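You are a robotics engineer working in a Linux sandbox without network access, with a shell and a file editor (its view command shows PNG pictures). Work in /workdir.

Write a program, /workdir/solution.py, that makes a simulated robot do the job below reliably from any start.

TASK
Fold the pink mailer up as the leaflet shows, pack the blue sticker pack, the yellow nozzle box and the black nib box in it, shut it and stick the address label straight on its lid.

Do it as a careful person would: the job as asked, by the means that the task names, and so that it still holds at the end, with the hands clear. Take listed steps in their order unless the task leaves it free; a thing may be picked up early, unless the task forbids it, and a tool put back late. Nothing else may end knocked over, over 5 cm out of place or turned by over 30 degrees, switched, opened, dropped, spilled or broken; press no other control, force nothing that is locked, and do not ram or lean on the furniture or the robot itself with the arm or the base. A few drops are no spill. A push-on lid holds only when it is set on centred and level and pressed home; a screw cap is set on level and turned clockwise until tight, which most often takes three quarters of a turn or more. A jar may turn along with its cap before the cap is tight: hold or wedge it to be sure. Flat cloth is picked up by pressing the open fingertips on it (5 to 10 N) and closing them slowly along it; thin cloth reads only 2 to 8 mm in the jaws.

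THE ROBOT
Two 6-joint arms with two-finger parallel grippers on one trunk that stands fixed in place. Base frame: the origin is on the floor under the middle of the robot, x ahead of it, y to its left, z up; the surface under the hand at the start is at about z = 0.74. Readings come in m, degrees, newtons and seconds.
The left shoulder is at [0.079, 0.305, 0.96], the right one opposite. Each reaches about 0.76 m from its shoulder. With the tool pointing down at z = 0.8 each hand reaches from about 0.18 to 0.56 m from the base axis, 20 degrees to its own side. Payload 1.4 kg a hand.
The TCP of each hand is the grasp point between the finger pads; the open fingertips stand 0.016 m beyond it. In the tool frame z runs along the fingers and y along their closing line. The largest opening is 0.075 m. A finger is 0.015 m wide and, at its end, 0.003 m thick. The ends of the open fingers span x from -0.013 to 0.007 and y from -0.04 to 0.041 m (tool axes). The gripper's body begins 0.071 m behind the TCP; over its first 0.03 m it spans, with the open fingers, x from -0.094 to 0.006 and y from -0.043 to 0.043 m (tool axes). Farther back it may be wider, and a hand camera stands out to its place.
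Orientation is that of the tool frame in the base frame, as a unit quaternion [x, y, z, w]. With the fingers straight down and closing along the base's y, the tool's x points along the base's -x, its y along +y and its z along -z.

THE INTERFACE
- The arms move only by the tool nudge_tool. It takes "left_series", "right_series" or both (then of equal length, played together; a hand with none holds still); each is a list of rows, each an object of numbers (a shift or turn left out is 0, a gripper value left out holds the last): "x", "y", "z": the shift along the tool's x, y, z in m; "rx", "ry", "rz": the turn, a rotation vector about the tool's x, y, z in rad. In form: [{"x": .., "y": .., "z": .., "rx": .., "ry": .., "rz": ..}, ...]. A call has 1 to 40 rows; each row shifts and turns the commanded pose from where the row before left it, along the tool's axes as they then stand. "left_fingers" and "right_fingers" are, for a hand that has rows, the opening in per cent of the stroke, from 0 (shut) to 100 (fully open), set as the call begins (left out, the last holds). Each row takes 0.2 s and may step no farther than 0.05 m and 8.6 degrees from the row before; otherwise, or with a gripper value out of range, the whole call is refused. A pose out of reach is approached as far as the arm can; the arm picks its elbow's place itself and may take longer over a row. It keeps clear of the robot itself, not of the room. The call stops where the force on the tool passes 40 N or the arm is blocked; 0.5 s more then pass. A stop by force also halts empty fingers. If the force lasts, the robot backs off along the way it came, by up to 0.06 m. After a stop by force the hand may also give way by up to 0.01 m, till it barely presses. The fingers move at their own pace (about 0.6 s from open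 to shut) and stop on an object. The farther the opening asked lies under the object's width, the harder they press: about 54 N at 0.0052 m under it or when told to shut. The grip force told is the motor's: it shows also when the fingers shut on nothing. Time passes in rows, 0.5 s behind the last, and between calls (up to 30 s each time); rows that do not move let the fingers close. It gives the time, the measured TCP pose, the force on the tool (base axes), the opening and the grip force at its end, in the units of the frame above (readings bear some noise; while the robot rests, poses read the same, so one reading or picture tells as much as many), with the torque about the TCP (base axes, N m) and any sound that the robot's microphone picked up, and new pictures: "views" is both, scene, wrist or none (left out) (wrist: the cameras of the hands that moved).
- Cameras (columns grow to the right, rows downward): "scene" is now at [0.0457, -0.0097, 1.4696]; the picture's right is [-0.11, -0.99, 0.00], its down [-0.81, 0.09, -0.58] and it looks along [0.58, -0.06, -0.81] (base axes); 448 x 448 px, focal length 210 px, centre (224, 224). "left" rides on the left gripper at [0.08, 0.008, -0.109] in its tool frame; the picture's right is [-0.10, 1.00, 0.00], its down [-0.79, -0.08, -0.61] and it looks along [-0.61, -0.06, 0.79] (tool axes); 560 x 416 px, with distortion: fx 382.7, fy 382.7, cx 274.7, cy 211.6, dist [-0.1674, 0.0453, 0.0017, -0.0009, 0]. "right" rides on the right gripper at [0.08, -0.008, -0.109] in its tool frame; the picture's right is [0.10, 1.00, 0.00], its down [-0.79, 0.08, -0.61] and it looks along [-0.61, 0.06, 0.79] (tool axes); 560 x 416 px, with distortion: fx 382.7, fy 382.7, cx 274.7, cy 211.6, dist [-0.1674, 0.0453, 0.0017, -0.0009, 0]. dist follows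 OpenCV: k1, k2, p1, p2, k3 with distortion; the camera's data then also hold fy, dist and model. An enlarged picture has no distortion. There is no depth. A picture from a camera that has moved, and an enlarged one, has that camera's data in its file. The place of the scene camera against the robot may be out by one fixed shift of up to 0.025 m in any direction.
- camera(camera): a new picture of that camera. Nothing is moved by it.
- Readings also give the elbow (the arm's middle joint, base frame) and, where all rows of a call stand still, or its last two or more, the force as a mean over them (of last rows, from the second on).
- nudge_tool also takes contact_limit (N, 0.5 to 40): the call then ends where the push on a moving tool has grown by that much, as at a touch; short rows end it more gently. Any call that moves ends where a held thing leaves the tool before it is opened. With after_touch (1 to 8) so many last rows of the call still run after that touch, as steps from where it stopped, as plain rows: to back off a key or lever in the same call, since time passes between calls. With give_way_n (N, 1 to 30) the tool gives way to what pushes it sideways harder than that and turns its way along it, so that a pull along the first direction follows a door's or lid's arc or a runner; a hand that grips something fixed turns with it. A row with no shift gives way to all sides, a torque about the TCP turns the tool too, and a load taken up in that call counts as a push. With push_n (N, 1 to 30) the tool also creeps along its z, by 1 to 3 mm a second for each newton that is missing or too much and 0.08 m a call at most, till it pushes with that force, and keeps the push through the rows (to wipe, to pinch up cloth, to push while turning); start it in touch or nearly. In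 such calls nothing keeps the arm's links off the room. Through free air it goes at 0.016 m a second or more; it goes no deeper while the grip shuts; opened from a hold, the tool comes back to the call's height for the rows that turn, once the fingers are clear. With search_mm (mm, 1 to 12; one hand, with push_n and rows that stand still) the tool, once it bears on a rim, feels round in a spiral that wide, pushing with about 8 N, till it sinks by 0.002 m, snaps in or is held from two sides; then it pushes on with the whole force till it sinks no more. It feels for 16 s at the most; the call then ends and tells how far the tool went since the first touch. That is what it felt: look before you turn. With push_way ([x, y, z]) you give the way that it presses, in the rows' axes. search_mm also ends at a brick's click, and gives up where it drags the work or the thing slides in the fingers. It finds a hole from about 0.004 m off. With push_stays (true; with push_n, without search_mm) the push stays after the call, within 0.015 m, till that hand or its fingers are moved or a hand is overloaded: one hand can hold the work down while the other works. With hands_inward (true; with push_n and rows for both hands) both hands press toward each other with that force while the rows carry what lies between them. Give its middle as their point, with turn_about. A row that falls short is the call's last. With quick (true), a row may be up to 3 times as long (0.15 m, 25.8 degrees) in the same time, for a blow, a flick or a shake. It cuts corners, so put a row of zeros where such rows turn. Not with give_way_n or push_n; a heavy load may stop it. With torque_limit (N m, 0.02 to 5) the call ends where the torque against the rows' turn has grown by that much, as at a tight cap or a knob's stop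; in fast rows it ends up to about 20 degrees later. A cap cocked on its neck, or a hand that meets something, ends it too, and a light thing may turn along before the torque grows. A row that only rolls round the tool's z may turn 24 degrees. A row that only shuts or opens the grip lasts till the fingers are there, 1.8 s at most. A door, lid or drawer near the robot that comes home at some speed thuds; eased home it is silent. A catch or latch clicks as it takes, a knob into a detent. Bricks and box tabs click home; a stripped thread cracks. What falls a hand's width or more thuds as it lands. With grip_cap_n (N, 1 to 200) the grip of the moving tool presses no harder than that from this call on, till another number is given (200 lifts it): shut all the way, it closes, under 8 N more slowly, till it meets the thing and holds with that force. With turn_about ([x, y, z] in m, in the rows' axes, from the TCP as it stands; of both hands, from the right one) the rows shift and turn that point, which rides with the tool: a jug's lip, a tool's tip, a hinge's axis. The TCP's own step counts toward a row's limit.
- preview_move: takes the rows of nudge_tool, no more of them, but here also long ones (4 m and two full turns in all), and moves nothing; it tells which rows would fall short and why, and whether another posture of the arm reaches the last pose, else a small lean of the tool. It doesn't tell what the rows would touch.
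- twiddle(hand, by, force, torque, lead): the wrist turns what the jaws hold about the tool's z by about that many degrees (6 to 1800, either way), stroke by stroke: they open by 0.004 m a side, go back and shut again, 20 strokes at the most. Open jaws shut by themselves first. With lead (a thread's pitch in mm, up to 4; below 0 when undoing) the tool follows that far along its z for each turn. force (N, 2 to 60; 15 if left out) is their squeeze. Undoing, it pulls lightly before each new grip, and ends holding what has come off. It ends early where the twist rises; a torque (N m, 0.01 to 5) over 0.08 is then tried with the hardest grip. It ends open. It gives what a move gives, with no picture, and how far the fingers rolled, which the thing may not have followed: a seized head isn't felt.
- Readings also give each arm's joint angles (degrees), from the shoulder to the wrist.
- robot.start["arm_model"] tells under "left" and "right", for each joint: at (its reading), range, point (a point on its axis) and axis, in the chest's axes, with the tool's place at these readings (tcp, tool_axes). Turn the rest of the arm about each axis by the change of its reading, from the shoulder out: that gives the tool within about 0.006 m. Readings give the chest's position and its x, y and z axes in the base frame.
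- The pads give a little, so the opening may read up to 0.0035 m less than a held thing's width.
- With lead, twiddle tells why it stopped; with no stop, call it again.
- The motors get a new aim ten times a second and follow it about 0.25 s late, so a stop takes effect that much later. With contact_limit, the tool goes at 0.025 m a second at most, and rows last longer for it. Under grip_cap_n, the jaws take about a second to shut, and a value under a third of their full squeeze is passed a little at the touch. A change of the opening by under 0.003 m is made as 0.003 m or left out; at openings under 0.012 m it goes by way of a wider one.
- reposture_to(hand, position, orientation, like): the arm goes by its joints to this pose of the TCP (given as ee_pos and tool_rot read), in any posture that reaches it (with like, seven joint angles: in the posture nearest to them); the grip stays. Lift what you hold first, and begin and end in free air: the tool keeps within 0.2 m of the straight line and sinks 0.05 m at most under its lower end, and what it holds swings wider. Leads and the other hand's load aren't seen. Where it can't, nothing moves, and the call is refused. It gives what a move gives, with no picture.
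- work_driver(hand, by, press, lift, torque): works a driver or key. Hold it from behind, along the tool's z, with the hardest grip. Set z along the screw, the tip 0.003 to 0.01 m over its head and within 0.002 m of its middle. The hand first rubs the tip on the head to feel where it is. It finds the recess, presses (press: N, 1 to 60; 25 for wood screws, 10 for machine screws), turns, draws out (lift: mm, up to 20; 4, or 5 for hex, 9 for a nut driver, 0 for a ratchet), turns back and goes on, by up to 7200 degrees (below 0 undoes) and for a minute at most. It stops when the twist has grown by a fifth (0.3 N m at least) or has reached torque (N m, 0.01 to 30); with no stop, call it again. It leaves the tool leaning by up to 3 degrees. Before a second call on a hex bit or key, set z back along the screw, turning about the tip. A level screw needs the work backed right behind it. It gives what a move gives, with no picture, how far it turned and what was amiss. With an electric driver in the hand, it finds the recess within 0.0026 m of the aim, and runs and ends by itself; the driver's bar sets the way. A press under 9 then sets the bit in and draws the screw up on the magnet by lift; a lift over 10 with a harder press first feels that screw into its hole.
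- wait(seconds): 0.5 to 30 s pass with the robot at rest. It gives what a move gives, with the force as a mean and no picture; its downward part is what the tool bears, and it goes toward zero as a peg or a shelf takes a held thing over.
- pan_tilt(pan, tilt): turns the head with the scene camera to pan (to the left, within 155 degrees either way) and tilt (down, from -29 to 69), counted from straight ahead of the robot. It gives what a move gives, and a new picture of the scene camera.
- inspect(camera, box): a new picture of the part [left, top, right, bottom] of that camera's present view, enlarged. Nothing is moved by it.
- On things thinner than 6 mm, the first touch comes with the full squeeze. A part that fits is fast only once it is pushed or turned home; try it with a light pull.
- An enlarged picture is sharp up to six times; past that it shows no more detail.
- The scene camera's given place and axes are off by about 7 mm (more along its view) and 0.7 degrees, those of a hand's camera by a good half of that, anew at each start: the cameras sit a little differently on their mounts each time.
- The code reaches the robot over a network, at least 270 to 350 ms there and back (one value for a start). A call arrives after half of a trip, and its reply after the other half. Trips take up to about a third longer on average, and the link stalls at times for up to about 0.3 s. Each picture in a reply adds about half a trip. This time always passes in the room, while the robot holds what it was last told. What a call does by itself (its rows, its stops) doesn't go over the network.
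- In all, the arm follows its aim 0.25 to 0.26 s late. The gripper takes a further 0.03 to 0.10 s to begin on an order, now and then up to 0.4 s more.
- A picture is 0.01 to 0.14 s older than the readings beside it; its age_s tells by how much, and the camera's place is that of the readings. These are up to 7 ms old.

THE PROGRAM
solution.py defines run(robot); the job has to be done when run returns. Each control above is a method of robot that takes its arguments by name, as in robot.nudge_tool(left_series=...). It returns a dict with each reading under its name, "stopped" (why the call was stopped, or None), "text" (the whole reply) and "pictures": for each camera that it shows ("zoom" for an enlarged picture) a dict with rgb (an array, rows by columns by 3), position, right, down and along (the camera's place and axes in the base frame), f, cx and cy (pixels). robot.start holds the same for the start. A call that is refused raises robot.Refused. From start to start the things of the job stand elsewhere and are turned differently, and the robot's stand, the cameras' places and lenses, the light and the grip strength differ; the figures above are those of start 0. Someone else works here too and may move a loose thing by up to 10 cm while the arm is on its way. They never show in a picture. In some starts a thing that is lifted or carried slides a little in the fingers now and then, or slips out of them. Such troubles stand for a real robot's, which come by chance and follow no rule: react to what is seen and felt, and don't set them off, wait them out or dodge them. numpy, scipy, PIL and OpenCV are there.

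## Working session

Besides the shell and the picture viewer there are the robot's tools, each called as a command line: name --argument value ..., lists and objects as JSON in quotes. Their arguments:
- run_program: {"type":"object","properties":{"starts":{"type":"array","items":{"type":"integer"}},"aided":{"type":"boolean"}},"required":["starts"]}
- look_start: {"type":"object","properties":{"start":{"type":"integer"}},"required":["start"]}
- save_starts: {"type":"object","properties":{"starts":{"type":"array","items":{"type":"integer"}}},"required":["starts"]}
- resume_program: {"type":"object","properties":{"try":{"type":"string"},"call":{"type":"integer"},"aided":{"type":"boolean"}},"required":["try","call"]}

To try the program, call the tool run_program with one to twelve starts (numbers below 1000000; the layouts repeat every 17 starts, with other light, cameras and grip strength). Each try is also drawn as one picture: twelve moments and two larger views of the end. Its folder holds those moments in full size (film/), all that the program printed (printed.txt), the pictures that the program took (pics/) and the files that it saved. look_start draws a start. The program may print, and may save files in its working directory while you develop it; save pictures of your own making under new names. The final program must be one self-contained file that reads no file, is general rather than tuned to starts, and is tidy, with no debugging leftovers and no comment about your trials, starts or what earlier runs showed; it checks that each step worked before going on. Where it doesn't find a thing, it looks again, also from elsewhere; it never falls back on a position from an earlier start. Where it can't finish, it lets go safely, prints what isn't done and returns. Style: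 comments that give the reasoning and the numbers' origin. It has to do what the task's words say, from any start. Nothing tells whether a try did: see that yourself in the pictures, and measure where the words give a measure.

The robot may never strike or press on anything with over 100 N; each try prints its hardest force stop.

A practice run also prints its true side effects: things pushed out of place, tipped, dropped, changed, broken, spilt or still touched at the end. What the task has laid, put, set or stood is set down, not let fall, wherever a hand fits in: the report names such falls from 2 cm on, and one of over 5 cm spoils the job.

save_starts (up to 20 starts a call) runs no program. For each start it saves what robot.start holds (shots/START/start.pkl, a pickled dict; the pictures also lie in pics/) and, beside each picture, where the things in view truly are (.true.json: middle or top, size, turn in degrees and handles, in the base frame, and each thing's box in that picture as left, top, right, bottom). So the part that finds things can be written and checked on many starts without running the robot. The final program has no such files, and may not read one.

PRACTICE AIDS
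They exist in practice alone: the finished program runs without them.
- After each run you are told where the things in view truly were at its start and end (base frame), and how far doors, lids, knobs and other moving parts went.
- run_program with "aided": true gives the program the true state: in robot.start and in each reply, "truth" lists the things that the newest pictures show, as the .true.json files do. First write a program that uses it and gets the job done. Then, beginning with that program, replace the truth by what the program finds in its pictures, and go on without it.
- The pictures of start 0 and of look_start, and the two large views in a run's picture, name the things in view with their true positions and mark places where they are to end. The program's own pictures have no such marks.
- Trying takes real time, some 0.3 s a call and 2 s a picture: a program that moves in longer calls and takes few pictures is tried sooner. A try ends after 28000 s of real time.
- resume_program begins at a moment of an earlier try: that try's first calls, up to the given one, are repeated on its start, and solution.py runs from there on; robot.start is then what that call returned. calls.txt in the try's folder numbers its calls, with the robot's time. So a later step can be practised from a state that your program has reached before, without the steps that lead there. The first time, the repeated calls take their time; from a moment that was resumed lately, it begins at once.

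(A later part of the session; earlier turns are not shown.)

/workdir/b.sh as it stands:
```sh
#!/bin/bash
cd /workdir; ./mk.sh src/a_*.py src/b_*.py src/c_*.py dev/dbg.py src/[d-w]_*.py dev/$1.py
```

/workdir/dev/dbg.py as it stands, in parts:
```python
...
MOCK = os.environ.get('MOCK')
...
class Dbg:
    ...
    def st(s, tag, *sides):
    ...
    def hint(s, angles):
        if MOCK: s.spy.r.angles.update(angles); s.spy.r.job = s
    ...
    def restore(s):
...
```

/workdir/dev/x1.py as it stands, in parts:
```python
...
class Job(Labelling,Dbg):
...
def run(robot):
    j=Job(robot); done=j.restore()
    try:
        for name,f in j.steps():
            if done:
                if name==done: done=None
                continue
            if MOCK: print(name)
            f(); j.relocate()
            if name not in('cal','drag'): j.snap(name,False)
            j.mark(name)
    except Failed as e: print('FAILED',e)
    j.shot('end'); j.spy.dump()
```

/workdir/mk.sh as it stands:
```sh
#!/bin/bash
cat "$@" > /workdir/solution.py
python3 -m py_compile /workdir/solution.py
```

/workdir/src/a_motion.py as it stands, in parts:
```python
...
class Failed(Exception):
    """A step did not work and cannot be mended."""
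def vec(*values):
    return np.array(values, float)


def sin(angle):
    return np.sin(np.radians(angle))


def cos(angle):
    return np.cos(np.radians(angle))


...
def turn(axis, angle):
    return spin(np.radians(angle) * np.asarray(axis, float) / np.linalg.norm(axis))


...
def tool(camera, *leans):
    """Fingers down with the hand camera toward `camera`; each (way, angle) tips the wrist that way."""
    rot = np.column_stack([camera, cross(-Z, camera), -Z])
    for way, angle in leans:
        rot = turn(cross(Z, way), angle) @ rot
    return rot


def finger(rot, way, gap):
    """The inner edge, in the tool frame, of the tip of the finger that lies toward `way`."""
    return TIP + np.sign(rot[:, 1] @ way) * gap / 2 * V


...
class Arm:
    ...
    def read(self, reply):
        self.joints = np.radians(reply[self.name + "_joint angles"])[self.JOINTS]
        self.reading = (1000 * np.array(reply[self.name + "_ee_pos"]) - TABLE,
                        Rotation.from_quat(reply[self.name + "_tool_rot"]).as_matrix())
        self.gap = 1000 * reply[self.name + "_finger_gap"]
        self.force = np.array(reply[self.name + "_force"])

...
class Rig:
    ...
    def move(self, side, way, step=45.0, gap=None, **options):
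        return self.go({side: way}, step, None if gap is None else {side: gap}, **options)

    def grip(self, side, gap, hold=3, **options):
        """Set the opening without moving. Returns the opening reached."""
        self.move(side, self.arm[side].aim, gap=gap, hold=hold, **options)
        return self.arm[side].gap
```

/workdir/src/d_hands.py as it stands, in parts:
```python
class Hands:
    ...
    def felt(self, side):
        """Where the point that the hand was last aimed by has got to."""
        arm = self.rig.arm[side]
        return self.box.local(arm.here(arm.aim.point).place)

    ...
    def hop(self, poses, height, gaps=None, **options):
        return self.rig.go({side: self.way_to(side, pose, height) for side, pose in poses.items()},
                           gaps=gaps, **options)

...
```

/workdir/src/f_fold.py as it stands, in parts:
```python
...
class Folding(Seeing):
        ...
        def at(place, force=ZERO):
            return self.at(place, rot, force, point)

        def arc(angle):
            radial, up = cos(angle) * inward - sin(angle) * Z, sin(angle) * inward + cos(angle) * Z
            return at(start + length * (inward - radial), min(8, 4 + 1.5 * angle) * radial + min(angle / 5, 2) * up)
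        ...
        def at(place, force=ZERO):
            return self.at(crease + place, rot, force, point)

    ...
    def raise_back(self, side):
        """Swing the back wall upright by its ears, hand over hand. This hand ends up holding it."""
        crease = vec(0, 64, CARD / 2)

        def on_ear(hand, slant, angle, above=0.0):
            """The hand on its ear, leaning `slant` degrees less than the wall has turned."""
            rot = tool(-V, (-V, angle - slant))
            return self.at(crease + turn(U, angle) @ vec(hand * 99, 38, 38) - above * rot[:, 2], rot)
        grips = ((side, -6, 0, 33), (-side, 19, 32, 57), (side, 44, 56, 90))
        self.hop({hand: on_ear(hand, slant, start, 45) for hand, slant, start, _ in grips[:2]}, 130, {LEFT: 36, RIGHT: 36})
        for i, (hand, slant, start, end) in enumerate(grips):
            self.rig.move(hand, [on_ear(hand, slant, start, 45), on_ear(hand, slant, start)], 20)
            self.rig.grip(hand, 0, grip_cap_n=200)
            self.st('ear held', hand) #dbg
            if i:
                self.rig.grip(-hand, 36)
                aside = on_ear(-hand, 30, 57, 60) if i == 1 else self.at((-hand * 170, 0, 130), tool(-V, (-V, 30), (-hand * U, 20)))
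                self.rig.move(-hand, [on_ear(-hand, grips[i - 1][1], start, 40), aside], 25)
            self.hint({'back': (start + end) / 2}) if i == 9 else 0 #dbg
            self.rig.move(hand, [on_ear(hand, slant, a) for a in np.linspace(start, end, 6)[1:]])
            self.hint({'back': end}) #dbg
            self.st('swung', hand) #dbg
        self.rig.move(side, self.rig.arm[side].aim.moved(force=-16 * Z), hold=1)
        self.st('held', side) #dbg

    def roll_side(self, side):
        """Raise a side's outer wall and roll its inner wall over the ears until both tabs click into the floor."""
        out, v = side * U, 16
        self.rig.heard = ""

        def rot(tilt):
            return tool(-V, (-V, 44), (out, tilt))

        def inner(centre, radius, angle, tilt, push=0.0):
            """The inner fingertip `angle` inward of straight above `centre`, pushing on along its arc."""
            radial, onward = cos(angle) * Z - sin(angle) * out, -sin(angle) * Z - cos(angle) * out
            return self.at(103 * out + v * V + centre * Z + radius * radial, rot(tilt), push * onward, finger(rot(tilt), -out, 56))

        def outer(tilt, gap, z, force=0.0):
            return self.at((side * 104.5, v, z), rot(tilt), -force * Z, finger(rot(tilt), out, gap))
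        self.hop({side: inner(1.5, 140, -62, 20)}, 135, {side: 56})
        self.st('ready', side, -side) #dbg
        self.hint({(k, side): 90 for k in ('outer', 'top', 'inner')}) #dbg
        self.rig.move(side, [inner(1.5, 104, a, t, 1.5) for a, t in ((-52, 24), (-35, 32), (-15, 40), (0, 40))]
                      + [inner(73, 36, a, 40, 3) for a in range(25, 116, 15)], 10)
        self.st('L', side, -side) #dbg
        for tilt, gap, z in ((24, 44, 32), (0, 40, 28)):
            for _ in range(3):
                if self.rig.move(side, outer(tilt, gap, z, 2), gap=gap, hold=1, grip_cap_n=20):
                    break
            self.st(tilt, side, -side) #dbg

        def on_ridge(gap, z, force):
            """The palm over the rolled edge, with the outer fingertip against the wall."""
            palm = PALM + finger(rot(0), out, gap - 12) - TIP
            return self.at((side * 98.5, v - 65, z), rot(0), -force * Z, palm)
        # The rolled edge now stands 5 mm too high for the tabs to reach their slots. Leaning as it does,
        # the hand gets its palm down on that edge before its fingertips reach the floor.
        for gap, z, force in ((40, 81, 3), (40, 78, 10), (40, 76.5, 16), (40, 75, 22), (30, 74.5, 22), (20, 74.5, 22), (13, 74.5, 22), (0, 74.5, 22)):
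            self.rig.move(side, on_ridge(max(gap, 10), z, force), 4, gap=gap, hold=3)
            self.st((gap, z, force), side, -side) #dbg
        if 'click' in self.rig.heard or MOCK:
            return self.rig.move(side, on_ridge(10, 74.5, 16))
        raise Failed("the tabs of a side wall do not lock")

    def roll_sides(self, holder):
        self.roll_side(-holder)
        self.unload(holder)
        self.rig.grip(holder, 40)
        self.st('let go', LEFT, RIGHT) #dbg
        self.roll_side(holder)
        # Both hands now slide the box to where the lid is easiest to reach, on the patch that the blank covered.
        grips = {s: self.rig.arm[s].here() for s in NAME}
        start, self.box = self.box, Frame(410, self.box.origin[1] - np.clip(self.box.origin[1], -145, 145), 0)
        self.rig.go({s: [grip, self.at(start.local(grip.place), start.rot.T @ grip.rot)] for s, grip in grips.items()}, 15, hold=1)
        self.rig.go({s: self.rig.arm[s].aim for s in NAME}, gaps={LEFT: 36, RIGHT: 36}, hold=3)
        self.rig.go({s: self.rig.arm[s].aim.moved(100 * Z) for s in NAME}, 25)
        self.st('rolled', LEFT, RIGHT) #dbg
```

```bash
cd /workdir; ls runs; for r in 037 038 039 040; do echo == $r; cat runs/${r}_start9/log.txt | cut -c1-170 | grep -v '!!' | sed 's/ r(.*g[0-9]* / /'; done
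```

```text
002_start5
003_start5
004_start5
005_start5
006_start5
007_start5
008_start5
009_start5
010_start5
011_start5
012_start5
013_start5
014_start22
014_start39
014_start5
015_start14
015_start31
015_start48
015_start65
015_start82
016_start11
016_start28
016_start45
016_start62
016_start79
017_start11
017_start28
017_start45
018_start24
018_start41
018_start58
018_start7
019_start24
019_start41
019_start7
020_start24
020_start41
020_start58
020_start7
021_start24
021_start7
022_start109
022_start126
022_start75
022_start92
023_start143
024_start143
025_start9
026_start9
027_start14
027_start9
028_start14
028_start9
029_start0
029_start14
029_start9
030_start0
030_start22
031_start0
031_start14
031_start9
032_start0
032_start9
033_start0
033_start9
034_start26
034_start43
034_start9
035_start0
035_start11
035_start14
035_start9
036_start0
036_start17
036_start31
036_start9
037_start9
038_start9
039_start9
040_start9
041_start9
== 037
resumed after back 0.4000000000000341
[128] ready l(-233,-20,62.0)F(1,-4,1)g40 
[129] up l(-104,-22,97.9)F(-4,-4,3)g40 Li=22 Lo=81 Lt=16
[130] L l(-85,-22,87.8)F(-8,-1,7)g40 Li=39 Lo=86 Lt=31
[131] L l(-76,-20,72.0)F(-2,-2,6)g40 Li=67 Lo=90 Lt=44
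[135] 35 l(-102,-19,44.0)F(0,0,4)g29 Lbe=92 Li=95 |3,1 y1 t0
[137] 23 l(-101,-17,44.3)F(1,1,6)g21 Lfe=90 Li=112 Lt=45 |3,2 y0 t0
[138] 11 l(-99,-18,44.9)F(-3,-3,10)g15 Li=120 |3,1 y0 t0
[139] 0 l(-100,-17,45.4)F(-1,-3,8)g10 Lbe=90 Li=124 Lt=52 |3,1 y0 t0
[141] ('slid', 20) l(-95,-15,40.5)F(1,-2,15)g8 Li=120 Lt=59 |4,3 y0 t0
[145] ('slid', 35) l(-104,-26,25.7)F(-1,-8,34)g8  |3,2 y0 t0
[149] ('slid', 12) l(-105,-28,23.3)F(-1,-6,31)g9  |3,2 y0 t0
[153] ('slid', 60) l(-104,-27,23.6)F(0,-6,30)g8  |3,2 y-1 t0
FAILED the tabs of a side wall do not lock
== 038
resumed after back 0.4000000000000341
[128] ready l(-233,-20,62.9)F(0,-0,3)g56 
[129] up l(-103,-21,96.1)F(-4,-3,3)g56 Li=22 Lo=82 Lt=16
[130] L l(-79,-20,101.2)F(-4,0,3)g56 Li=31 Lo=88 Lt=20
[131] L l(-69,-21,89.3)F(-5,-2,5)g56 Li=45 Lo=90 Lt=30
[132] L l(-62,-20,70.0)F(-3,0,7)g56 Lbe=93 Li=75 Lt=32
[133] L l(-65,-22,41.6)F(1,2,-2)g56 Li=112
[135] 22 l(-102,-21,23.1)F(0,-3,1)g39 Lfe=91 Li=120 Lt=30
[136] 10 l(-100,-22,24.5)F(-2,-3,6)g22 Li=125 Lt=39
[137] 0 l(-100,-22,23.6)F(2,-1,7)g14 Lbe=90 Lt=50
[141] ('slid', 8) l(-102,-20,30.2)F(0,0,5)g11 Li=122 Lt=56
[145] ('slid', 15) l(-104,-19,32.9)F(-1,-3,22)g9 Li=120 Lt=60 |-1,2 y1 t0
[149] ('slid', 8) l(-104,-20,30.6)F(1,0,9)g9 Ro=33 |-1,3 y0 t0
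[153] ('slid', 15) l(-105,-20,33.0)F(1,-2,21)g9  |-1,3 y0 t0
FAILED the tabs of a side wall do not lock
== 039
resumed after back 0.4000000000000341
[128] ready l(-228,16,72.3)F(-0,-1,3)g56 
[129] L l(-70,19,64.8)F(1,1,3)g56 Li=88 Lo=88 Lt=32
[130] 30 l(-105,18,36.3)F(0,0,3)g35 Lfe=89 Li=112 Lt=29
[131] 20 l(-102,17,37.8)F(-2,-2,2)g27 Li=126 Lo=90 Lt=27
[132] 10 l(-101,17,39.6)F(1,2,2)g20 Lt=36
[133] 0 l(-100,17,40.1)F(-2,-1,4)g16 Li=124 Lt=44
[134] ('palm', 16) l(-106,15,17.7)F(-4,-7,37)g12 Li=120 Lt=56
[135] squeezed l(-106,16,17.5)F(-5,-5,35)g9 Li=118 Lt=61
[136] ('palm', 24) l(-95,26,28.2)F(-2,-2,14)g12 Li=110 Lt=67 |2,4 y0 t1
[137] squeezed l(-94,25,27.7)F(1,3,13)g9 Lt=69 |3,3 y0 t0
[138] ('palm', 32) l(-91,33,30.1)F(-2,-0,14)g12  |4,11 y-1 t2
[139] squeezed l(-91,31,29.0)F(2,4,12)g9  |4,9 y-1 t1
FAILED the tabs of a side wall do not lock
== 040
resumed after back 0.4000000000000341
[128] ready l(-228,16,72.3)F(-0,-1,3)g56 
[129] L l(-70,19,64.8)F(1,1,3)g56 Li=88 Lo=88 Lt=32
[130] 28 l(-104,18,36.0)F(-1,-0,2)g38 Lfe=90 Li=109 Lt=30
[131] 14 l(-102,18,35.1)F(-2,-2,5)g27 Li=125 Lo=90
[134] 0 l(-102,19,28.6)F(-0,-0,3)g20 Li=122 Lt=45 Ro=33
[135] palm l(-103,15,19.8)F(-3,-4,29)g20 Li=120 Lt=48
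[136] (20, 26) l(-106,12,16.1)F(2,0,28)g20 Li=116 Lt=52
[137] (20, 26) l(-91,24,28.6)F(-2,-1,14)g20  |2,6 y0 t1
[138] (15, 26) l(-102,9,18.9)F(3,8,17)g15 Lt=57 |2,2 y1 t0
[139] (0, 26) l(-93,20,25.2)F(2,2,17)g9 Lt=63 |3,7 y1 t2
[140] (16, 32) l(-100,9,14.7)F(3,11,23)g16 Li=104 Lt=70 |3,3 y0 t0
[141] (16, 32) l(-87,25,26.7)F(-4,0,13)g16  |6,9 y0 t2
[142] (0, 32) l(-98,13,18.1)F(4,7,21)g9 Li=111 |5,3 y0 t0
FAILED the tabs of a side wall do not lock
```

```bash
cd /workdir; python3 - <<'E'
import re
p='src/f_fold.py'; s=open(p).read()
a=s.index('    def roll_side(self, side):'); b=s.index('    def roll_sides(self, holder):')
new='''    def roll_side(self, side):
        """Raise a side's outer wall and roll its inner wall over the ears until both tabs click into the floor."""
        out, v = side * U, -14
        self.rig.heard = ""

        def rot(tilt):
            return tool(-V, (-V, 23), (out, tilt))

        def inner(centre, radius, angle, tilt, push=0.0, gap=44):
            """The inner fingertip `angle` inward of straight above `centre`, pushing on along its arc."""
            radial, onward = cos(angle) * Z - sin(angle) * out, -sin(angle) * Z - cos(angle) * out
            return self.at(103 * out + v * V + centre * Z + radius * radial, rot(tilt), push * onward, finger(rot(tilt), -out, gap) + 6 * U)

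        def outer(tilt, gap, z, force=0.0):
            return self.at((side * 104.5, v - 6, z), rot(tilt), -force * Z, finger(rot(tilt), out, gap))
        self.hop({side: inner(1.5, 140, -62, 20)}, 135, {side: 44})
        self.st('ready', side, -side) #dbg
        self.hint({(k, side): 90 for k in ('outer', 'top', 'inner')}) #dbg
        self.rig.move(side, [inner(1.5, r, a, t, 1.5) for r, a, t in ((100, -52, 24), (92, -35, 32), (88, -15, 40), (88, 0, 40))], 10)
        self.st('up', side, -side) #dbg
        for r, a, push in ((16, 25, 6), (16, 50, 9), (16, 75, 11), (16, 100, 11), (18, 118, 10)):
            self.rig.move(side, inner(73, r, a, 40, push), 3)
            self.st(a, side, -side) #dbg
        for tilt, gap, z in ((28, 32, 38), (14, 22, 34), (0, 14, 32)):
            for _ in range(3):
                if self.rig.move(side, outer(tilt, gap, z, 3), gap=gap, hold=1, grip_cap_n=15):
                    break
            self.st(tilt, side, -side) #dbg
        self.rig.grip(side, 0, hold=5, grip_cap_n=15)
        self.st('squeezed', side, -side) #dbg
        self.rig.move(side, outer(0, 9, 22, 12), 3, hold=3)
        self.st('slid', side, -side) #dbg
        if 'click' in self.rig.heard or MOCK:
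            return self.rig.move(side, outer(0, 9, self.felt(side)[2], 12))
        raise Failed("the tabs of a side wall do not lock")

'''
open(p,'w').write(s[:a]+new+s[b:])
E
./b.sh x1 && python3 dev/mock.py 9 366,-68 2>&1 | sed -n '/^roll/,/^goods/p' | cut -c1-160
```

```text
roll
  0 plates=0(l:f+b/('outer', -1))
  squeezed plates=0(l:f+b/('front ear', -1))
  0 plates=0(r:f-b/('outer', 1))
  squeezed plates=0(r:f+b/('front ear', 1))
goods
```

resume_program --try "036_start9" --call 127 --aided true

```text
start 9: the program ran to its end; ended at 330 s after 15 calls; force stops 0; side effects: mo box right back ear is still touched; mo box left side is still touched; mo box left inner is still touched; picture: runs/042_start9/film.png
truly, at the start (base frame, m): pink mailer middle [0.432, -0.023, 0.741], turned -64.0 degrees; blue sticker pack middle [0.521, -0.464, 0.756], turned -101.0 degrees; pink mailer inside top [0.435, -0.022, 0.743], turned -64.0 degrees; yellow nozzle box middle [0.605, -0.48, 0.756], turned -101.0 degrees; black nib box middle [0.438, -0.447, 0.756], turned -101.0 degrees; address label middle [0.372, 0.33, 0.815], turned -106.0 degrees; label feeder middle [0.409, 0.319, 0.777], turned -106.0 degrees; pink mailer left inner wall middle [0.339, 0.172, 0.741], turned to 0.0 degrees (shut 90.0, open 0.0); pink mailer left wall top middle [0.355, 0.137, 0.741], turned to 0.0 degrees (shut 90.0, open 0.0); order goods board middle [0.521, -0.464, 0.744], turned -101.0 degrees; pink mailer left outer wall middle [0.372, 0.102, 0.741], turned to 0.0 degrees (shut 90.0, open 0.0); pink mailer left back ear middle [0.465, 0.135, 0.741], turned to 0.0 degrees (shut 90.0, open 0.0); pink mailer left front ear middle [0.288, 0.05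, 0.741], turned to -0.0 degrees (shut 90.0, open 0.0); pink mailer left lid wing middle [0.559, 0.169, 0.741], turned to 0.0 degrees (shut 90.0, open 0.0)
truly, at the end (base frame, m): pink mailer middle [0.388, -0.074, 0.741], turned -89.0 degrees; pink mailer inside top [0.392, -0.074, 0.743], turned -89.0 degrees; yellow nozzle box middle [0.605, -0.48, 0.756], turned -101.0 degrees; pink mailer left front ear middle [0.346, 0.025, 0.779], turned to 89.8 degrees (shut 90.0, open 0.0); pink mailer left inner wall middle [0.386, 0.023, 0.78], turned to 114.8 degrees (shut 90.0, open 0.0); pink mailer left outer wall middle [0.386, 0.029, 0.777], turned to 90.2 degrees (shut 90.0, open 0.0); pink mailer right back ear middle [0.424, -0.173, 0.775], turned to 90.6 degrees (shut 90.0, open 0.0); pink mailer left wall top middle [0.386, 0.026, 0.814], turned to 65.1 degrees (shut 90.0, open 0.0); pink mailer right outer wall middle [0.39, -0.207, 0.761], turned to 33.4 degrees (shut 90.0, open 0.0); pink mailer left back ear middle [0.42, 0.027, 0.775], turned to 89.8 degrees (shut 90.0, open 0.0); pink mailer right front ear middle [0.35, -0.173, 0.779], turned to 93.7 degrees (shut 90.0, open 0.0); pink mailer right wall top middle [0.391, -0.239, 0.783], turned to 7.0 degrees (shut 90.0, open 0.0); pink mailer right inner wall middle [0.391, -0.254, 0.818], turned to 29.0 degrees (shut 90.0, open 0.0); pink mailer right lid wing middle [0.452, -0.192, 0.876], turned to 0.1 degrees (shut 90.0, open 0.0); pink mailer front wall middle [0.319, -0.075, 0.776], turned to 83.0 degrees (shut 90.0, open 0.0); pink mailer back wall middle [0.451, -0.073, 0.777], turned to 91.2 degrees (shut 90.0, open 0.0)
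truly, parts that move: pink mailer left inner wall turns from 90 (shut) to 0 (open) degrees: 0 at the start, 0 to 114.9 on the way, 114.8 at the end; pink mailer left wall top turns from 90 (shut) to 0 (open) degrees: 0 at the start, 0 to 67.7 on the way, 65.1 at the end; pink mailer left outer wall turns from 90 (shut) to 0 (open) degrees: 0 at the start, 0 to 90.2 on the way, 90.2 at the end; pink mailer left back ear turns from 90 (shut) to 0 (open) degrees: 0 at the start, 0 to 89.9 on the way, 89.8 at the end; pink mailer left front ear turns from 90 (shut) to 0 (open) degrees: -0 at the start, -0 to 92.5 on the way, 89.8 at the end; pink mailer left lid wing turns from 90 (shut) to 0 (open) degrees: 0 at the start, -3.7 to 0 on the way, -3.4 at the end; pink mailer right back ear turns from 90 (shut) to 0 (open) degrees: 89.5 at the start, 89.4 to 91.1 on the way, 90.6 at the end; pink mailer right outer wall turns from 90 (shut) to 0 (open) degrees: 33.4 at the start, 33.4 to 33.4 on the way, 33.4 at the end
```

```bash
cd /workdir; cat $(ls -d runs/*start9|tail -1)/log.txt | cut -c1-200
```

```text
resumed after back 0.4000000000000341
[128] ready l(-229,-14,71.2)F(-0,-3,2)g44 r(101,24,38.9)F(-0,-0,9)g2 
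[129] up l(-103,-16,90.9)F(-3,-1,3)g44 r(101,24,38.9)F(-0,-0,9)g2 Li=21 Lo=82 Lt=16 Lw=-2
[130] 25 l(-93,-16,88.5)F(-4,-1,3)g44 r(101,24,38.9)F(-0,1,9)g2 Li=28 Lo=86 Lt=22
[131] 50 l(-88,-16,85.6)F(-3,0,8)g44 r(101,24,38.9)F(-0,1,9)g2 Li=32 Lo=89 Lt=25
[132] 75 l(-85,-16,80.0)F(-3,-2,12)g44 r(101,24,38.9)F(-1,1,9)g2 Li=41 Lt=34
[133] 100 l(-86,-16,73.2)F(0,-2,11)g45 r(100,24,38.9)F(-0,1,12)g2 Lt=56
[134] 118 l(-86,-16,68.9)F(-1,-2,15)g45 r(100,24,39.0)F(-0,2,10)g2 Li=44 Lt=68
[135] 28 l(-101,-14,41.8)F(-2,-1,7)g32 r(100,24,39.1)F(0,2,11)g2 Li=70
  !! 136 stopped in row 3 (left hand): the held thing left the tool; the commanded pose is now the measured one
[137] 14 l(-101,-15,36.3)F(-0,-1,3)g20 r(101,25,38.3)F(-0,-2,16)g3 Lfe=90 Li=100 Lt=64 |2,-0 y1 t0
  !! 138 stopped in row 3 (left hand): the held thing left the tool; the commanded pose is now the measured one
[139] 0 l(-100,-17,32.5)F(3,2,0)g14 r(101,26,37.7)F(1,-3,19)g3 Li=110 |2,1 y1 t0
[140] squeezed l(-101,-18,32.2)F(-2,-0,1)g9 r(101,26,37.6)F(2,-3,18)g3 Li=115 |2,1 y1 t0
[141] slid l(-100,-18,26.2)F(-0,-2,18)g9 r(100,26,37.6)F(1,-1,19)g3  |2,1 y1 t0
FAILED the tabs of a side wall do not lock
```

```bash
cd /workdir; python3 - <<'E'
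p='src/f_fold.py'; s=open(p).read()
s=s.replace('''        for r, a, push in ((16, 25, 6), (16, 50, 9), (16, 75, 11), (16, 100, 11), (18, 118, 10)):
            self.rig.move(side, inner(73, r, a, 40, push), 3)
            self.st(a, side, -side) #dbg
        for tilt, gap, z in ((28, 32, 38), (14, 22, 34), (0, 14, 32)):
''','''        for r, a, tilt, push in ((15, 25, 40, 6), (15, 50, 40, 9), (15, 75, 40, 11), (15, 100, 40, 12), (16, 120, 38, 12), (17, 135, 34, 12), (19, 148, 28, 11)):
            self.rig.move(side, inner(73, r, a, tilt, push), 3)
            self.st(a, side, -side) #dbg
        for tilt, gap, z in ((18, 26, 38), (8, 18, 34), (0, 12, 32)):
''')
open(p,'w').write(s)
E
./b.sh x1
```

```text
(no output)
```

resume_program --try "036_start9" --call 127 --aided true

```text
start 9: the program ran to its end; ended at 331 s after 17 calls; force stops 0; side effects: mo box right back ear is still touched; mo box left side is still touched; mo box left inner is still touched; picture: runs/043_start9/film.png
truly, at the start (base frame, m): pink mailer middle [0.432, -0.023, 0.741], turned -64.0 degrees; blue sticker pack middle [0.521, -0.464, 0.756], turned -101.0 degrees; pink mailer inside top [0.435, -0.022, 0.743], turned -64.0 degrees; yellow nozzle box middle [0.605, -0.48, 0.756], turned -101.0 degrees; black nib box middle [0.438, -0.447, 0.756], turned -101.0 degrees; address label middle [0.372, 0.33, 0.815], turned -106.0 degrees; label feeder middle [0.409, 0.319, 0.777], turned -106.0 degrees; pink mailer left inner wall middle [0.339, 0.172, 0.741], turned to 0.0 degrees (shut 90.0, open 0.0); pink mailer left wall top middle [0.355, 0.137, 0.741], turned to 0.0 degrees (shut 90.0, open 0.0); order goods board middle [0.521, -0.464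, 0.744], turned -101.0 degrees; pink mailer left outer wall middle [0.372, 0.102, 0.741], turned to 0.0 degrees (shut 90.0, open 0.0); pink mailer left back ear middle [0.465, 0.135, 0.741], turned to 0.0 degrees (shut 90.0, open 0.0); pink mailer left front ear middle [0.288, 0.05, 0.741], turned to -0.0 degrees (shut 90.0, open 0.0); pink mailer left lid wing middle [0.559, 0.169, 0.741], turned to 0.0 degrees (shut 90.0, open 0.0)
truly, at the end (base frame, m): pink mailer middle [0.387, -0.073, 0.741], turned -89.0 degrees; blue sticker pack middle [0.521, -0.464, 0.756], turned -101.0 degrees; pink mailer inside top [0.391, -0.073, 0.743], turned -89.0 degrees; yellow nozzle box middle [0.605, -0.48, 0.756], turned -101.0 degrees; pink mailer left front ear middle [0.346, 0.027, 0.779], turned to 89.9 degrees (shut 90.0, open 0.0); pink mailer left outer wall middle [0.386, 0.03, 0.777], turned to 90.3 degrees (shut 90.0, open 0.0); pink mailer left inner wall middle [0.386, 0.024, 0.781], turned to 117.6 degrees (shut 90.0, open 0.0); pink mailer right back ear middle [0.422, -0.173, 0.775], turned to 89.6 degrees (shut 90.0, open 0.0); pink mailer left wall top middle [0.386, 0.027, 0.814], turned to 62.1 degrees (shut 90.0, open 0.0); pink mailer right outer wall middle [0.388, -0.206, 0.761], turned to 33.4 degrees (shut 90.0, open 0.0); pink mailer left back ear middle [0.42, 0.028, 0.775], turned to 89.9 degrees (shut 90.0, open 0.0); pink mailer right front ear middle [0.348, -0.171, 0.779], turned to 93.7 degrees (shut 90.0, open 0.0); pink mailer right wall top middle [0.388, -0.238, 0.783], turned to 7.0 degrees (shut 90.0, open 0.0); pink mailer right inner wall middle [0.388, -0.253, 0.818], turned to 29.0 degrees (shut 90.0, open 0.0); pink mailer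 right lid wing middle [0.451, -0.191, 0.876], turned to 0.1 degrees (shut 90.0, open 0.0); pink mailer front wall middle [0.318, -0.073, 0.776], turned to 82.8 degrees (shut 90.0, open 0.0)
truly, parts that move: pink mailer left inner wall turns from 90 (shut) to 0 (open) degrees: 0 at the start, 0 to 117.9 on the way, 117.6 at the end; pink mailer left wall top turns from 90 (shut) to 0 (open) degrees: 0 at the start, 0 to 67.6 on the way, 62.1 at the end; pink mailer left outer wall turns from 90 (shut) to 0 (open) degrees: 0 at the start, 0 to 90.3 on the way, 90.3 at the end; pink mailer left back ear turns from 90 (shut) to 0 (open) degrees: 0 at the start, 0 to 89.9 on the way, 89.9 at the end; pink mailer left front ear turns from 90 (shut) to 0 (open) degrees: -0 at the start, -0 to 92.5 on the way, 89.9 at the end; pink mailer left lid wing turns from 90 (shut) to 0 (open) degrees: 0 at the start, -3.3 to 0 on the way, -3.3 at the end; pink mailer right back ear turns from 90 (shut) to 0 (open) degrees: 89.5 at the start, 89.4 to 90.7 on the way, 89.6 at the end; pink mailer right outer wall turns from 90 (shut) to 0 (open) degrees: 33.4 at the start, 33.4 to 33.4 on the way, 33.4 at the end
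```

```bash
cd /workdir; cat $(ls -d runs/*start9|tail -1)/log.txt | cut -c1-200
```

```text
resumed after back 0.4000000000000341
[128] ready l(-229,-14,71.3)F(-0,-4,1)g44 r(101,24,38.9)F(0,-0,10)g2 
[129] up l(-103,-15,90.8)F(-3,-2,2)g44 r(101,24,38.9)F(0,-0,9)g2 Lo=83 Lt=15 Lw=-2
[130] 25 l(-94,-16,87.9)F(-4,-1,4)g44 r(101,24,38.9)F(-0,1,8)g2 Li=28 Lo=86 Lt=23
[131] 50 l(-89,-17,84.4)F(-3,-2,6)g44 r(101,24,38.9)F(-1,1,9)g2 Li=34 Lo=88 Lt=29
[132] 75 l(-86,-16,79.5)F(-6,-3,12)g45 r(101,24,38.9)F(-1,1,11)g2 Li=40 Lt=36
[133] 100 l(-88,-17,72.4)F(-0,-1,11)g45 r(101,24,38.9)F(-2,1,12)g2 Lt=59
[134] 120 l(-88,-17,69.3)F(-2,-2,14)g45 r(100,24,38.9)F(-1,2,11)g2 Lt=68
[135] 135 l(-88,-17,68.0)F(-2,-2,15)g45 r(100,24,38.9)F(-0,2,11)g2 Li=46 Lt=66
[136] 148 l(-91,-15,60.0)F(5,-2,8)g45 r(100,24,39.1)F(-1,1,11)g2 Lfe=89 Li=82
[137] 18 l(-101,-18,38.8)F(-1,-2,3)g31 r(100,24,38.8)F(0,1,14)g2 Lt=63
  !! 138 stopped in row 3 (left hand): the held thing left the tool; the commanded pose is now the measured one
[139] 8 l(-102,-19,33.8)F(-1,-2,3)g16 r(99,23,38.6)F(-1,5,10)g3 Li=107 Lo=90
  !! 140 stopped in row 3 (left hand): the held thing left the tool; the commanded pose is now the measured one
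[141] 0 l(-102,-18,31.4)F(2,2,0)g10 r(101,23,38.2)F(0,2,13)g3 Li=117 Lt=62
[142] squeezed l(-102,-19,31.2)F(0,-0,3)g9 r(101,23,38.3)F(-1,1,14)g3 
[143] slid l(-102,-19,23.1)F(2,-1,18)g9 r(101,23,38.2)F(-2,2,13)g3 
FAILED the tabs of a side wall do not lock
```

```bash
cd /workdir; python3 - <<'E'
p='src/f_fold.py'; s=open(p).read()
s=s.replace('''(side, 44, 56, 90))''','''(side, 44, 56, 85))''')
s=s.replace('''    def roll_sides(self, holder):
''','''    def roll_sides(self, holder):
        if getattr(self, 'reaim', 0): #dbg
            r = tool(-V, (-V, 85 - 44)); self.rig.move(holder, self.at(vec(0, 64, 1.5) + turn(U, 85) @ vec(holder * 99, 38, 38), r, -16 * Z), hold=1); self.st('reaim', holder) #dbg
''')
s=s.replace("(16, 120, 38, 12), (17, 135, 34, 12), (19, 148, 28, 11)):","(16, 120, 38, 12), (17, 135, 34, 12)):")
open(p,'w').write(s)
p='dev/x1.py'; s=open(p).read()
s=s.replace("j=Job(robot); done=j.restore()","j=Job(robot); done=j.restore(); j.reaim=done=='back' and j.spy.n==127")
open(p,'w').write(s)
E
./b.sh x1
```

```text
(no output)
```

resume_program --try "036_start9" --call 127 --aided true

```text
start 9: the program ran to its end; ended at 327 s after 15 calls; force stops 0; side effects: mo box right back ear is still touched; mo box left side is still touched; mo box left inner is still touched; picture: runs/044_start9/film.png
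truly, at the start (base frame, m): pink mailer middle [0.432, -0.023, 0.741], turned -64.0 degrees; blue sticker pack middle [0.521, -0.464, 0.756], turned -101.0 degrees; pink mailer inside top [0.435, -0.022, 0.743], turned -64.0 degrees; yellow nozzle box middle [0.605, -0.48, 0.756], turned -101.0 degrees; black nib box middle [0.438, -0.447, 0.756], turned -101.0 degrees; address label middle [0.372, 0.33, 0.815], turned -106.0 degrees; label feeder middle [0.409, 0.319, 0.777], turned -106.0 degrees; pink mailer left inner wall middle [0.339, 0.172, 0.741], turned to 0.0 degrees (shut 90.0, open 0.0); pink mailer left wall top middle [0.355, 0.137, 0.741], turned to 0.0 degrees (shut 90.0, open 0.0); order goods board middle [0.521, -0.464, 0.744], turned -101.0 degrees; pink mailer left outer wall middle [0.372, 0.102, 0.741], turned to 0.0 degrees (shut 90.0, open 0.0); pink mailer left back ear middle [0.465, 0.135, 0.741], turned to 0.0 degrees (shut 90.0, open 0.0); pink mailer left front ear middle [0.288, 0.05, 0.741], turned to -0.0 degrees (shut 90.0, open 0.0); pink mailer left lid wing middle [0.559, 0.169, 0.741], turned to 0.0 degrees (shut 90.0, open 0.0)
truly, at the end (base frame, m): pink mailer middle [0.387, -0.073, 0.741], turned -89.0 degrees; pink mailer inside top [0.391, -0.073, 0.743], turned -89.0 degrees; yellow nozzle box middle [0.605, -0.48, 0.756], turned -101.0 degrees; black nib box middle [0.438, -0.447, 0.756], turned -101.0 degrees; pink mailer left front ear middle [0.346, 0.026, 0.779], turned to 89.6 degrees (shut 90.0, open 0.0); pink mailer left outer wall middle [0.385, 0.03, 0.777], turned to 90.0 degrees (shut 90.0, open 0.0); pink mailer left inner wall middle [0.385, 0.024, 0.78], turned to 110.2 degrees (shut 90.0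, open 0.0); pink mailer right back ear middle [0.425, -0.172, 0.777], turned to 91.3 degrees (shut 90.0, open 0.0); pink mailer left wall top middle [0.385, 0.027, 0.814], turned to 69.8 degrees (shut 90.0, open 0.0); pink mailer right outer wall middle [0.389, -0.206, 0.761], turned to 33.4 degrees (shut 90.0, open 0.0); pink mailer left back ear middle [0.422, 0.028, 0.777], turned to 89.6 degrees (shut 90.0, open 0.0); pink mailer right front ear middle [0.349, -0.172, 0.779], turned to 93.7 degrees (shut 90.0, open 0.0); pink mailer right wall top middle [0.39, -0.238, 0.783], turned to 7.0 degrees (shut 90.0, open 0.0); pink mailer right inner wall middle [0.39, -0.253, 0.818], turned to 29.0 degrees (shut 90.0, open 0.0); pink mailer right lid wing middle [0.46, -0.19, 0.875], turned to 0.1 degrees (shut 90.0, open 0.0); pink mailer back wall middle [0.453, -0.072, 0.777], turned to 87.0 degrees (shut 90.0, open 0.0)
truly, parts that move: pink mailer left inner wall turns from 90 (shut) to 0 (open) degrees: 0 at the start, 0 to 110.2 on the way, 110.2 at the end; pink mailer left wall top turns from 90 (shut) to 0 (open) degrees: 0 at the start, 0 to 76.5 on the way, 69.8 at the end; pink mailer left outer wall turns from 90 (shut) to 0 (open) degrees: 0 at the start, 0 to 90.5 on the way, 90 at the end; pink mailer left back ear turns from 90 (shut) to 0 (open) degrees: 0 at the start, 0 to 95.4 on the way, 89.6 at the end; pink mailer left front ear turns from 90 (shut) to 0 (open) degrees: -0 at the start, -0 to 99 on the way, 89.6 at the end; pink mailer left lid wing turns from 90 (shut) to 0 (open) degrees: 0 at the start, 0 to 0 on the way, 0 at the end; pink mailer right back ear turns from 90 (shut) to 0 (open) degrees: 89.5 at the start, 89.5 to 91.3 on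 the way, 91.3 at the end; pink mailer right outer wall turns from 90 (shut) to 0 (open) degrees: 33.4 at the start, 33.4 to 33.4 on the way, 33.4 at the end
```

```bash
cd /workdir; cat $(ls -d runs/*start9|tail -1)/log.txt | cut -c1-200
```

```text
resumed after back 0.4000000000000341
[128] reaim r(100,28,42.0)F(0,-3,14)g2 bW=87
[129] ready l(-227,-17,69.7)F(0,-0,4)g44 r(100,28,42.0)F(-0,-3,13)g2 
[130] up l(-102,-15,91.9)F(-2,-1,-1)g44 r(100,28,42.0)F(0,-2,12)g2 Lo=84
[131] 25 l(-93,-16,90.6)F(-3,1,3)g44 r(100,28,42.0)F(0,-2,11)g2 Lo=89 Lt=15
[132] 50 l(-89,-17,85.1)F(-4,-0,7)g44 r(100,28,42.0)F(-0,-2,12)g2 Li=27 Lt=24 Rbe=91
[133] 75 l(-86,-17,79.0)F(-0,1,9)g45 r(100,28,42.1)F(-1,-2,13)g2 Li=36 Lt=42
[134] 100 l(-90,-16,70.7)F(1,-1,13)g45 r(100,28,42.1)F(0,-2,12)g2 Lfe=94 Lt=69
[135] 120 l(-87,-17,69.0)F(1,-2,13)g45 r(100,29,42.1)F(1,-2,12)g2 Lfe=99
[136] 135 l(-86,-18,68.1)F(-1,-2,17)g45 r(100,29,42.0)F(-1,-1,13)g2 Lbe=95 Li=39 Lo=90
[137] 18 l(-102,-17,41.2)F(-1,-1,6)g25 r(100,28,42.1)F(0,-2,13)g2 Lbe=91 Lfe=89 Li=77 Lo=89 Lt=76
[138] 8 l(-101,-18,36.1)F(-1,-1,3)g17 r(100,28,42.1)F(0,-2,13)g2 Lbe=90 Li=93
[139] 0 l(-99,-18,35.7)F(-3,-1,9)g14 r(100,29,42.1)F(1,-2,12)g2 Li=98 Lt=74
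[140] squeezed l(-99,-18,35.6)F(-3,-2,9)g14 r(100,29,42.1)F(0,-1,12)g2 
[141] slid l(-101,-18,20.9)F(-1,-3,8)g9 r(100,29,42.0)F(-0,-2,13)g2 Li=110 Lt=70
FAILED the tabs of a side wall do not lock
```

```bash
cd /workdir; for s in 0 9; do awk '/== drag/{f=1} /== fearL/{f=0} f' runs/036_start$s/log.txt | cut -c1-170; echo; done; for s in 0 11 14 9; do echo 035 $s; awk '/== drag/{f=1} /== front/{f=0} f' runs/035_start$s/log.txt | cut -c1-170 | tail -5; done
```

```text
== drag: call 13 t=40
[15] press l(-0,-102,1.4)F(3,0,21)g75 
[16] shut l(0,-101,1.3)F(2,-1,19)g66  |0,-2 y0 t0
[17] 35 l(6,-55,-9.0)F(4,6,7)g13 fW=7 |2,-6 y0 t0
[19] rest  |0,-2 y0 t0
[21] press l(-2,-103,1.2)F(1,-2,23)g74 
[22] shut l(-2,-103,1.1)F(3,-2,22)g68  |0,-2 y0 t0
[23] 35 l(4,-57,-7.7)F(3,5,6)g22 fW=12 |1,-5 y0 t0
[25] rest  |1,-6 y0 t0
[27] press l(-0,-102,1.0)F(0,-3,22)g74 
[28] shut l(-0,-102,0.9)F(1,-2,23)g71 
[29] 35 l(-1,-66,1.7)F(-1,-3,20)g66 fW=47
[31] rest fW=19
[32] hop 
[34] hold r(0,24,0.4)F(1,2,20)g0 
[37] 45 l(-70,-112,38.3)F(-1,-9,-1)g64 r(1,20,-0.8)F(2,3,19)g0 fW=48
[38] 78 l(-71,-74,57.7)F(-1,-6,-1)g64 r(1,20,-0.8)F(3,4,20)g0 fW=84
[39] 128 l(-71,-33,43.9)F(-2,-8,2)g64 r(1,20,-0.8)F(1,4,20)g0 fW=131
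[40] flat l(-71,-29,39.2)F(-1,-7,7)g64 r(1,20,-0.8)F(2,4,21)g0 Lfe=-5 Rfe=-5 fW=138
[41] rest l(-70,-90,98.1)F(-0,1,-1)g64 Lfe=-1 Rfe=-1 fW=80
== front: call 43 t=136
[45] wall held r(68,-65,49.8)F(-0,-0,-1)g3 fW=90 |2,-1 y0 t0
[46] swept l(-69,-49,42.6)F(-0,4,-0)g52 r(68,-63,49.7)F(1,1,-0)g3 Lfe=160 |5,4 y-1 t0
[47] clamped l(-65,-61,42.8)F(1,1,0)g8 r(68,-63,49.7)F(-0,0,-1)g3 Lfe=172 |4,3 y-1 t0
[50] ear l(-65,-61,98.8)F(-1,-0,-2)g52 Lfe=93 fW=81 |4,3 y-1 t0

== drag: call 14 t=41
[16] press r(-1,-102,2.1)F(-1,-1,14)g75 
[17] shut r(-1,-100,1.9)F(1,-3,14)g62  |-0,-3 y0 t0
[18] 35 r(1,-68,2.0)F(0,-2,19)g59 fW=35 |-0,-2 y0 t0
[20] rest fW=12 |-0,-2 y0 t0
[21] hop 
[23] hold l(1,25,-1.0)F(0,1,20)g0 
[26] 45 r(72,-114,37.7)F(-0,-7,-2)g64 l(-0,22,-2.5)F(0,4,20)g0 fW=41
[27] 78 r(69,-73,58.2)F(-1,-6,1)g63 l(-0,22,-2.5)F(-1,3,20)g0 fW=81
[28] 128 r(69,-32,42.6)F(-1,-8,2)g63 l(-0,22,-2.5)F(1,3,20)g0 fW=131
[29] flat r(69,-27,37.7)F(1,-4,8)g63 l(-0,22,-2.5)F(-0,4,20)g0 Lfe=-6 Rfe=-6 fW=138
[30] rest r(70,-89,97.7)F(-1,0,-3)g63 Lfe=-1 Rfe=-1 fW=81
== front: call 32 t=92
[34] wall held r(69,-64,50.3)F(-0,2,1)g3 fW=89 |-1,2 y0 t0
[35] swept l(-70,-50,41.0)F(-1,3,2)g52 r(69,-63,50.3)F(-0,1,1)g3 Lfe=164 |2,4 y-1 t0
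[36] clamped l(-64,-60,41.5)F(0,1,2)g7 r(69,-64,50.3)F(-0,0,-0)g3 Lfe=172 |1,2 y-1 t0
[39] ear l(-64,-62,98.6)F(0,-0,-1)g52 Lfe=95 fW=81 |1,2 y-1 t0

035 0
[27] 45 l(-62,-84,40.5)F(1,-1,-2)g63 r(0,22,-0.0)F(2,2,18)g0  |-0,2 y-1 t0
[28] 78 l(-66,-58,58.3)F(-1,-3,1)g63 r(0,22,-0.0)F(-0,3,20)g0  |-0,2 y-1 t0
[29] 128 l(-71,-17,40.5)F(-1,-3,1)g63 r(0,22,-0.0)F(1,3,18)g0  |-0,2 y-1 t0
[30] flat l(-76,-18,2.8)F(-5,0,24)g63 r(1,22,-0.2)F(1,2,19)g0  |-0,2 y-1 t0
[31] rest l(-70,-90,94.5)F(-0,0,-3)g63  |-0,2 y-1 t0
035 11
[28] 78 l(-72,-85,58.3)F(-2,-8,2)g63 r(-0,21,-2.4)F(2,2,21)g0 fW=73
[29] 128 l(-72,-32,43.4)F(0,-7,2)g63 r(-0,21,-2.4)F(2,3,19)g0 fW=132
  !! 30 stopped in row 8 (left hand): the force on the tool passed its limit at 42 N 
[30] flat l(-70,6,30.4)F(-2,1,12)g63 r(-6,23,4.5)F(2,0,4)g0 Lfe=-41 Rfe=-41 fW=150
[31] rest l(-71,-89,91.4)F(-0,-0,-3)g63 Lfe=-19 Rfe=-19 fW=79
035 14
[28] 78 l(-70,-77,59.4)F(-0,-5,-0)g63 r(1,21,-1.9)F(3,4,21)g0 fW=79
[29] 128 l(-69,-31,45.4)F(3,-1,1)g63 r(1,21,-1.9)F(3,3,22)g0 fW=130
  !! 30 stopped in row 10 (left hand): the force on the tool passed its limit at 42 N 
[30] flat l(-64,4,27.3)F(-2,0,10)g63 r(-4,23,4.1)F(0,0,3)g0 Lfe=-54 Rfe=-54 fW=153
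[31] rest l(-74,-90,91.4)F(-1,1,-2)g63 Lfe=-29 Rfe=-29 fW=81
035 9
[28] 78 r(70,-78,58.4)F(1,-6,3)g63 l(-1,22,-2.5)F(-2,4,21)g0 fW=78
[29] 128 r(69,-32,42.9)F(-0,-6,3)g63 l(-1,22,-2.5)F(-1,3,20)g0 fW=131
  !! 30 stopped in row 9 (right hand): the force on the tool passed its limit at 40 N 
[30] flat r(64,1,27.4)F(2,-0,11)g63 l(6,24,5.0)F(-0,0,4)g0 Lfe=-38 Rfe=-38 fW=149
[31] rest r(73,-88,91.1)F(0,-0,-2)g63 Lfe=-20 Rfe=-20 fW=79
```

```bash
cd /workdir; python3 - <<'E'
p='src/f_fold.py'; s=open(p).read()
s=s.replace("(15, 100, 40, 12), (16, 120, 38, 12), (17, 135, 34, 12)):","(15, 100, 38, 12), (16, 115, 32, 16), (16, 128, 26, 20), (17, 135, 22, 20)):")
s=s.replace("((18, 26, 38), (8, 18, 34), (0, 12, 32)):","((14, 24, 42), (6, 16, 42)):")
s=s.replace('''        self.rig.grip(side, 0, hold=5, grip_cap_n=15)
        self.st('squeezed', side, -side) #dbg
        self.rig.move(side, outer(0, 9, 22, 12), 3, hold=3)
        self.st('slid', side, -side) #dbg
''','''        self.rig.move(side, outer(0, 9, 42, 3), gap=0, hold=5, grip_cap_n=30)
        self.st('squeezed', side, -side) #dbg
        for z, force in ((38, 10), (32, 16), (26, 20)):
            if 'click' not in self.rig.heard:
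                self.rig.move(side, outer(0, 9, z, force), 3, hold=2)
                self.st('slid', side, -side) #dbg
''')
open(p,'w').write(s)
E
./b.sh x1
```

```text
(no output)
```

resume_program --try "036_start9" --call 127 --aided true

```text
start 9: the program ran to its end; ended at 329 s after 17 calls; force stops 1, the hardest at 42 N; side effects: mo box right back ear is still touched; mo box left side is still touched; mo box left inner is still touched; picture: runs/045_start9/film.png
truly, at the start (base frame, m): pink mailer middle [0.432, -0.023, 0.741], turned -64.0 degrees; blue sticker pack middle [0.521, -0.464, 0.756], turned -101.0 degrees; pink mailer inside top [0.435, -0.022, 0.743], turned -64.0 degrees; yellow nozzle box middle [0.605, -0.48, 0.756], turned -101.0 degrees; black nib box middle [0.438, -0.447, 0.756], turned -101.0 degrees; address label middle [0.372, 0.33, 0.815], turned -106.0 degrees; label feeder middle [0.409, 0.319, 0.777], turned -106.0 degrees; pink mailer left inner wall middle [0.339, 0.172, 0.741], turned to 0.0 degrees (shut 90.0, open 0.0); pink mailer left wall top middle [0.355, 0.137, 0.741], turned to 0.0 degrees (shut 90.0, open 0.0); order goods board middle [0.521, -0.464, 0.744], turned -101.0 degrees; pink mailer left outer wall middle [0.372, 0.102, 0.741], turned to 0.0 degrees (shut 90.0, open 0.0); pink mailer left back ear middle [0.465, 0.135, 0.741], turned to 0.0 degrees (shut 90.0, open 0.0); pink mailer left front ear middle [0.288, 0.05, 0.741], turned to -0.0 degrees (shut 90.0, open 0.0); pink mailer left lid wing middle [0.559, 0.169, 0.741], turned to 0.0 degrees (shut 90.0, open 0.0)
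truly, at the end (base frame, m): pink mailer middle [0.388, -0.074, 0.741], turned -89.0 degrees; pink mailer inside top [0.392, -0.074, 0.743], turned -89.0 degrees; yellow nozzle box middle [0.605, -0.48, 0.756], turned -101.0 degrees; black nib box middle [0.438, -0.447, 0.756], turned -101.0 degrees; address label middle [0.372, 0.33, 0.815], turned -106.0 degrees; pink mailer left front ear middle [0.347, 0.026, 0.779], turned to 89.6 degrees (shut 90.0, open 0.0); pink mailer right back ear middle [0.426, -0.172, 0.777], turned to 91.4 degrees (shut 90.0, open 0.0); pink mailer left inner wall middle [0.386, 0.023, 0.78], turned to 108.7 degrees (shut 90.0, open 0.0); pink mailer left wall top middle [0.386, 0.026, 0.814], turned to 71.4 degrees (shut 90.0, open 0.0); pink mailer left outer wall middle [0.386, 0.03, 0.777], turned to 89.9 degrees (shut 90.0, open 0.0); pink mailer right outer wall middle [0.39, -0.207, 0.761], turned to 33.3 degrees (shut 90.0, open 0.0); pink mailer right front ear middle [0.35, -0.172, 0.779], turned to 93.7 degrees (shut 90.0, open 0.0); pink mailer left back ear middle [0.423, 0.027, 0.777], turned to 89.6 degrees (shut 90.0, open 0.0); pink mailer right wall top middle [0.391, -0.239, 0.783], turned to 7.0 degrees (shut 90.0, open 0.0); pink mailer right inner wall middle [0.391, -0.254, 0.818], turned to 29.0 degrees (shut 90.0, open 0.0); pink mailer right lid wing middle [0.46, -0.191, 0.875], turned to 0.1 degrees (shut 90.0, open 0.0)
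truly, parts that move: pink mailer left inner wall turns from 90 (shut) to 0 (open) degrees: 0 at the start, 0 to 108.7 on the way, 108.7 at the end; pink mailer left wall top turns from 90 (shut) to 0 (open) degrees: 0 at the start, 0 to 80 on the way, 71.4 at the end; pink mailer left outer wall turns from 90 (shut) to 0 (open) degrees: 0 at the start, 0 to 90.4 on the way, 89.9 at the end; pink mailer left back ear turns from 90 (shut) to 0 (open) degrees: 0 at the start, 0 to 91.8 on the way, 89.6 at the end; pink mailer left front ear turns from 90 (shut) to 0 (open) degrees: -0 at the start, -0 to 101 on the way, 89.6 at the end; pink mailer left lid wing turns from 90 (shut) to 0 (open) degrees: 0 at the start, 0 to 0 on the way, 0 at the end; pink mailer right back ear turns from 90 (shut) to 0 (open) degrees: 89.5 at the start, 89.5 to 91.4 on the way, 91.4 at the end; pink mailer right outer wall turns from 90 (shut) to 0 (open) degrees: 33.4 at the start, 33.3 to 33.4 on the way, 33.3 at the end
```

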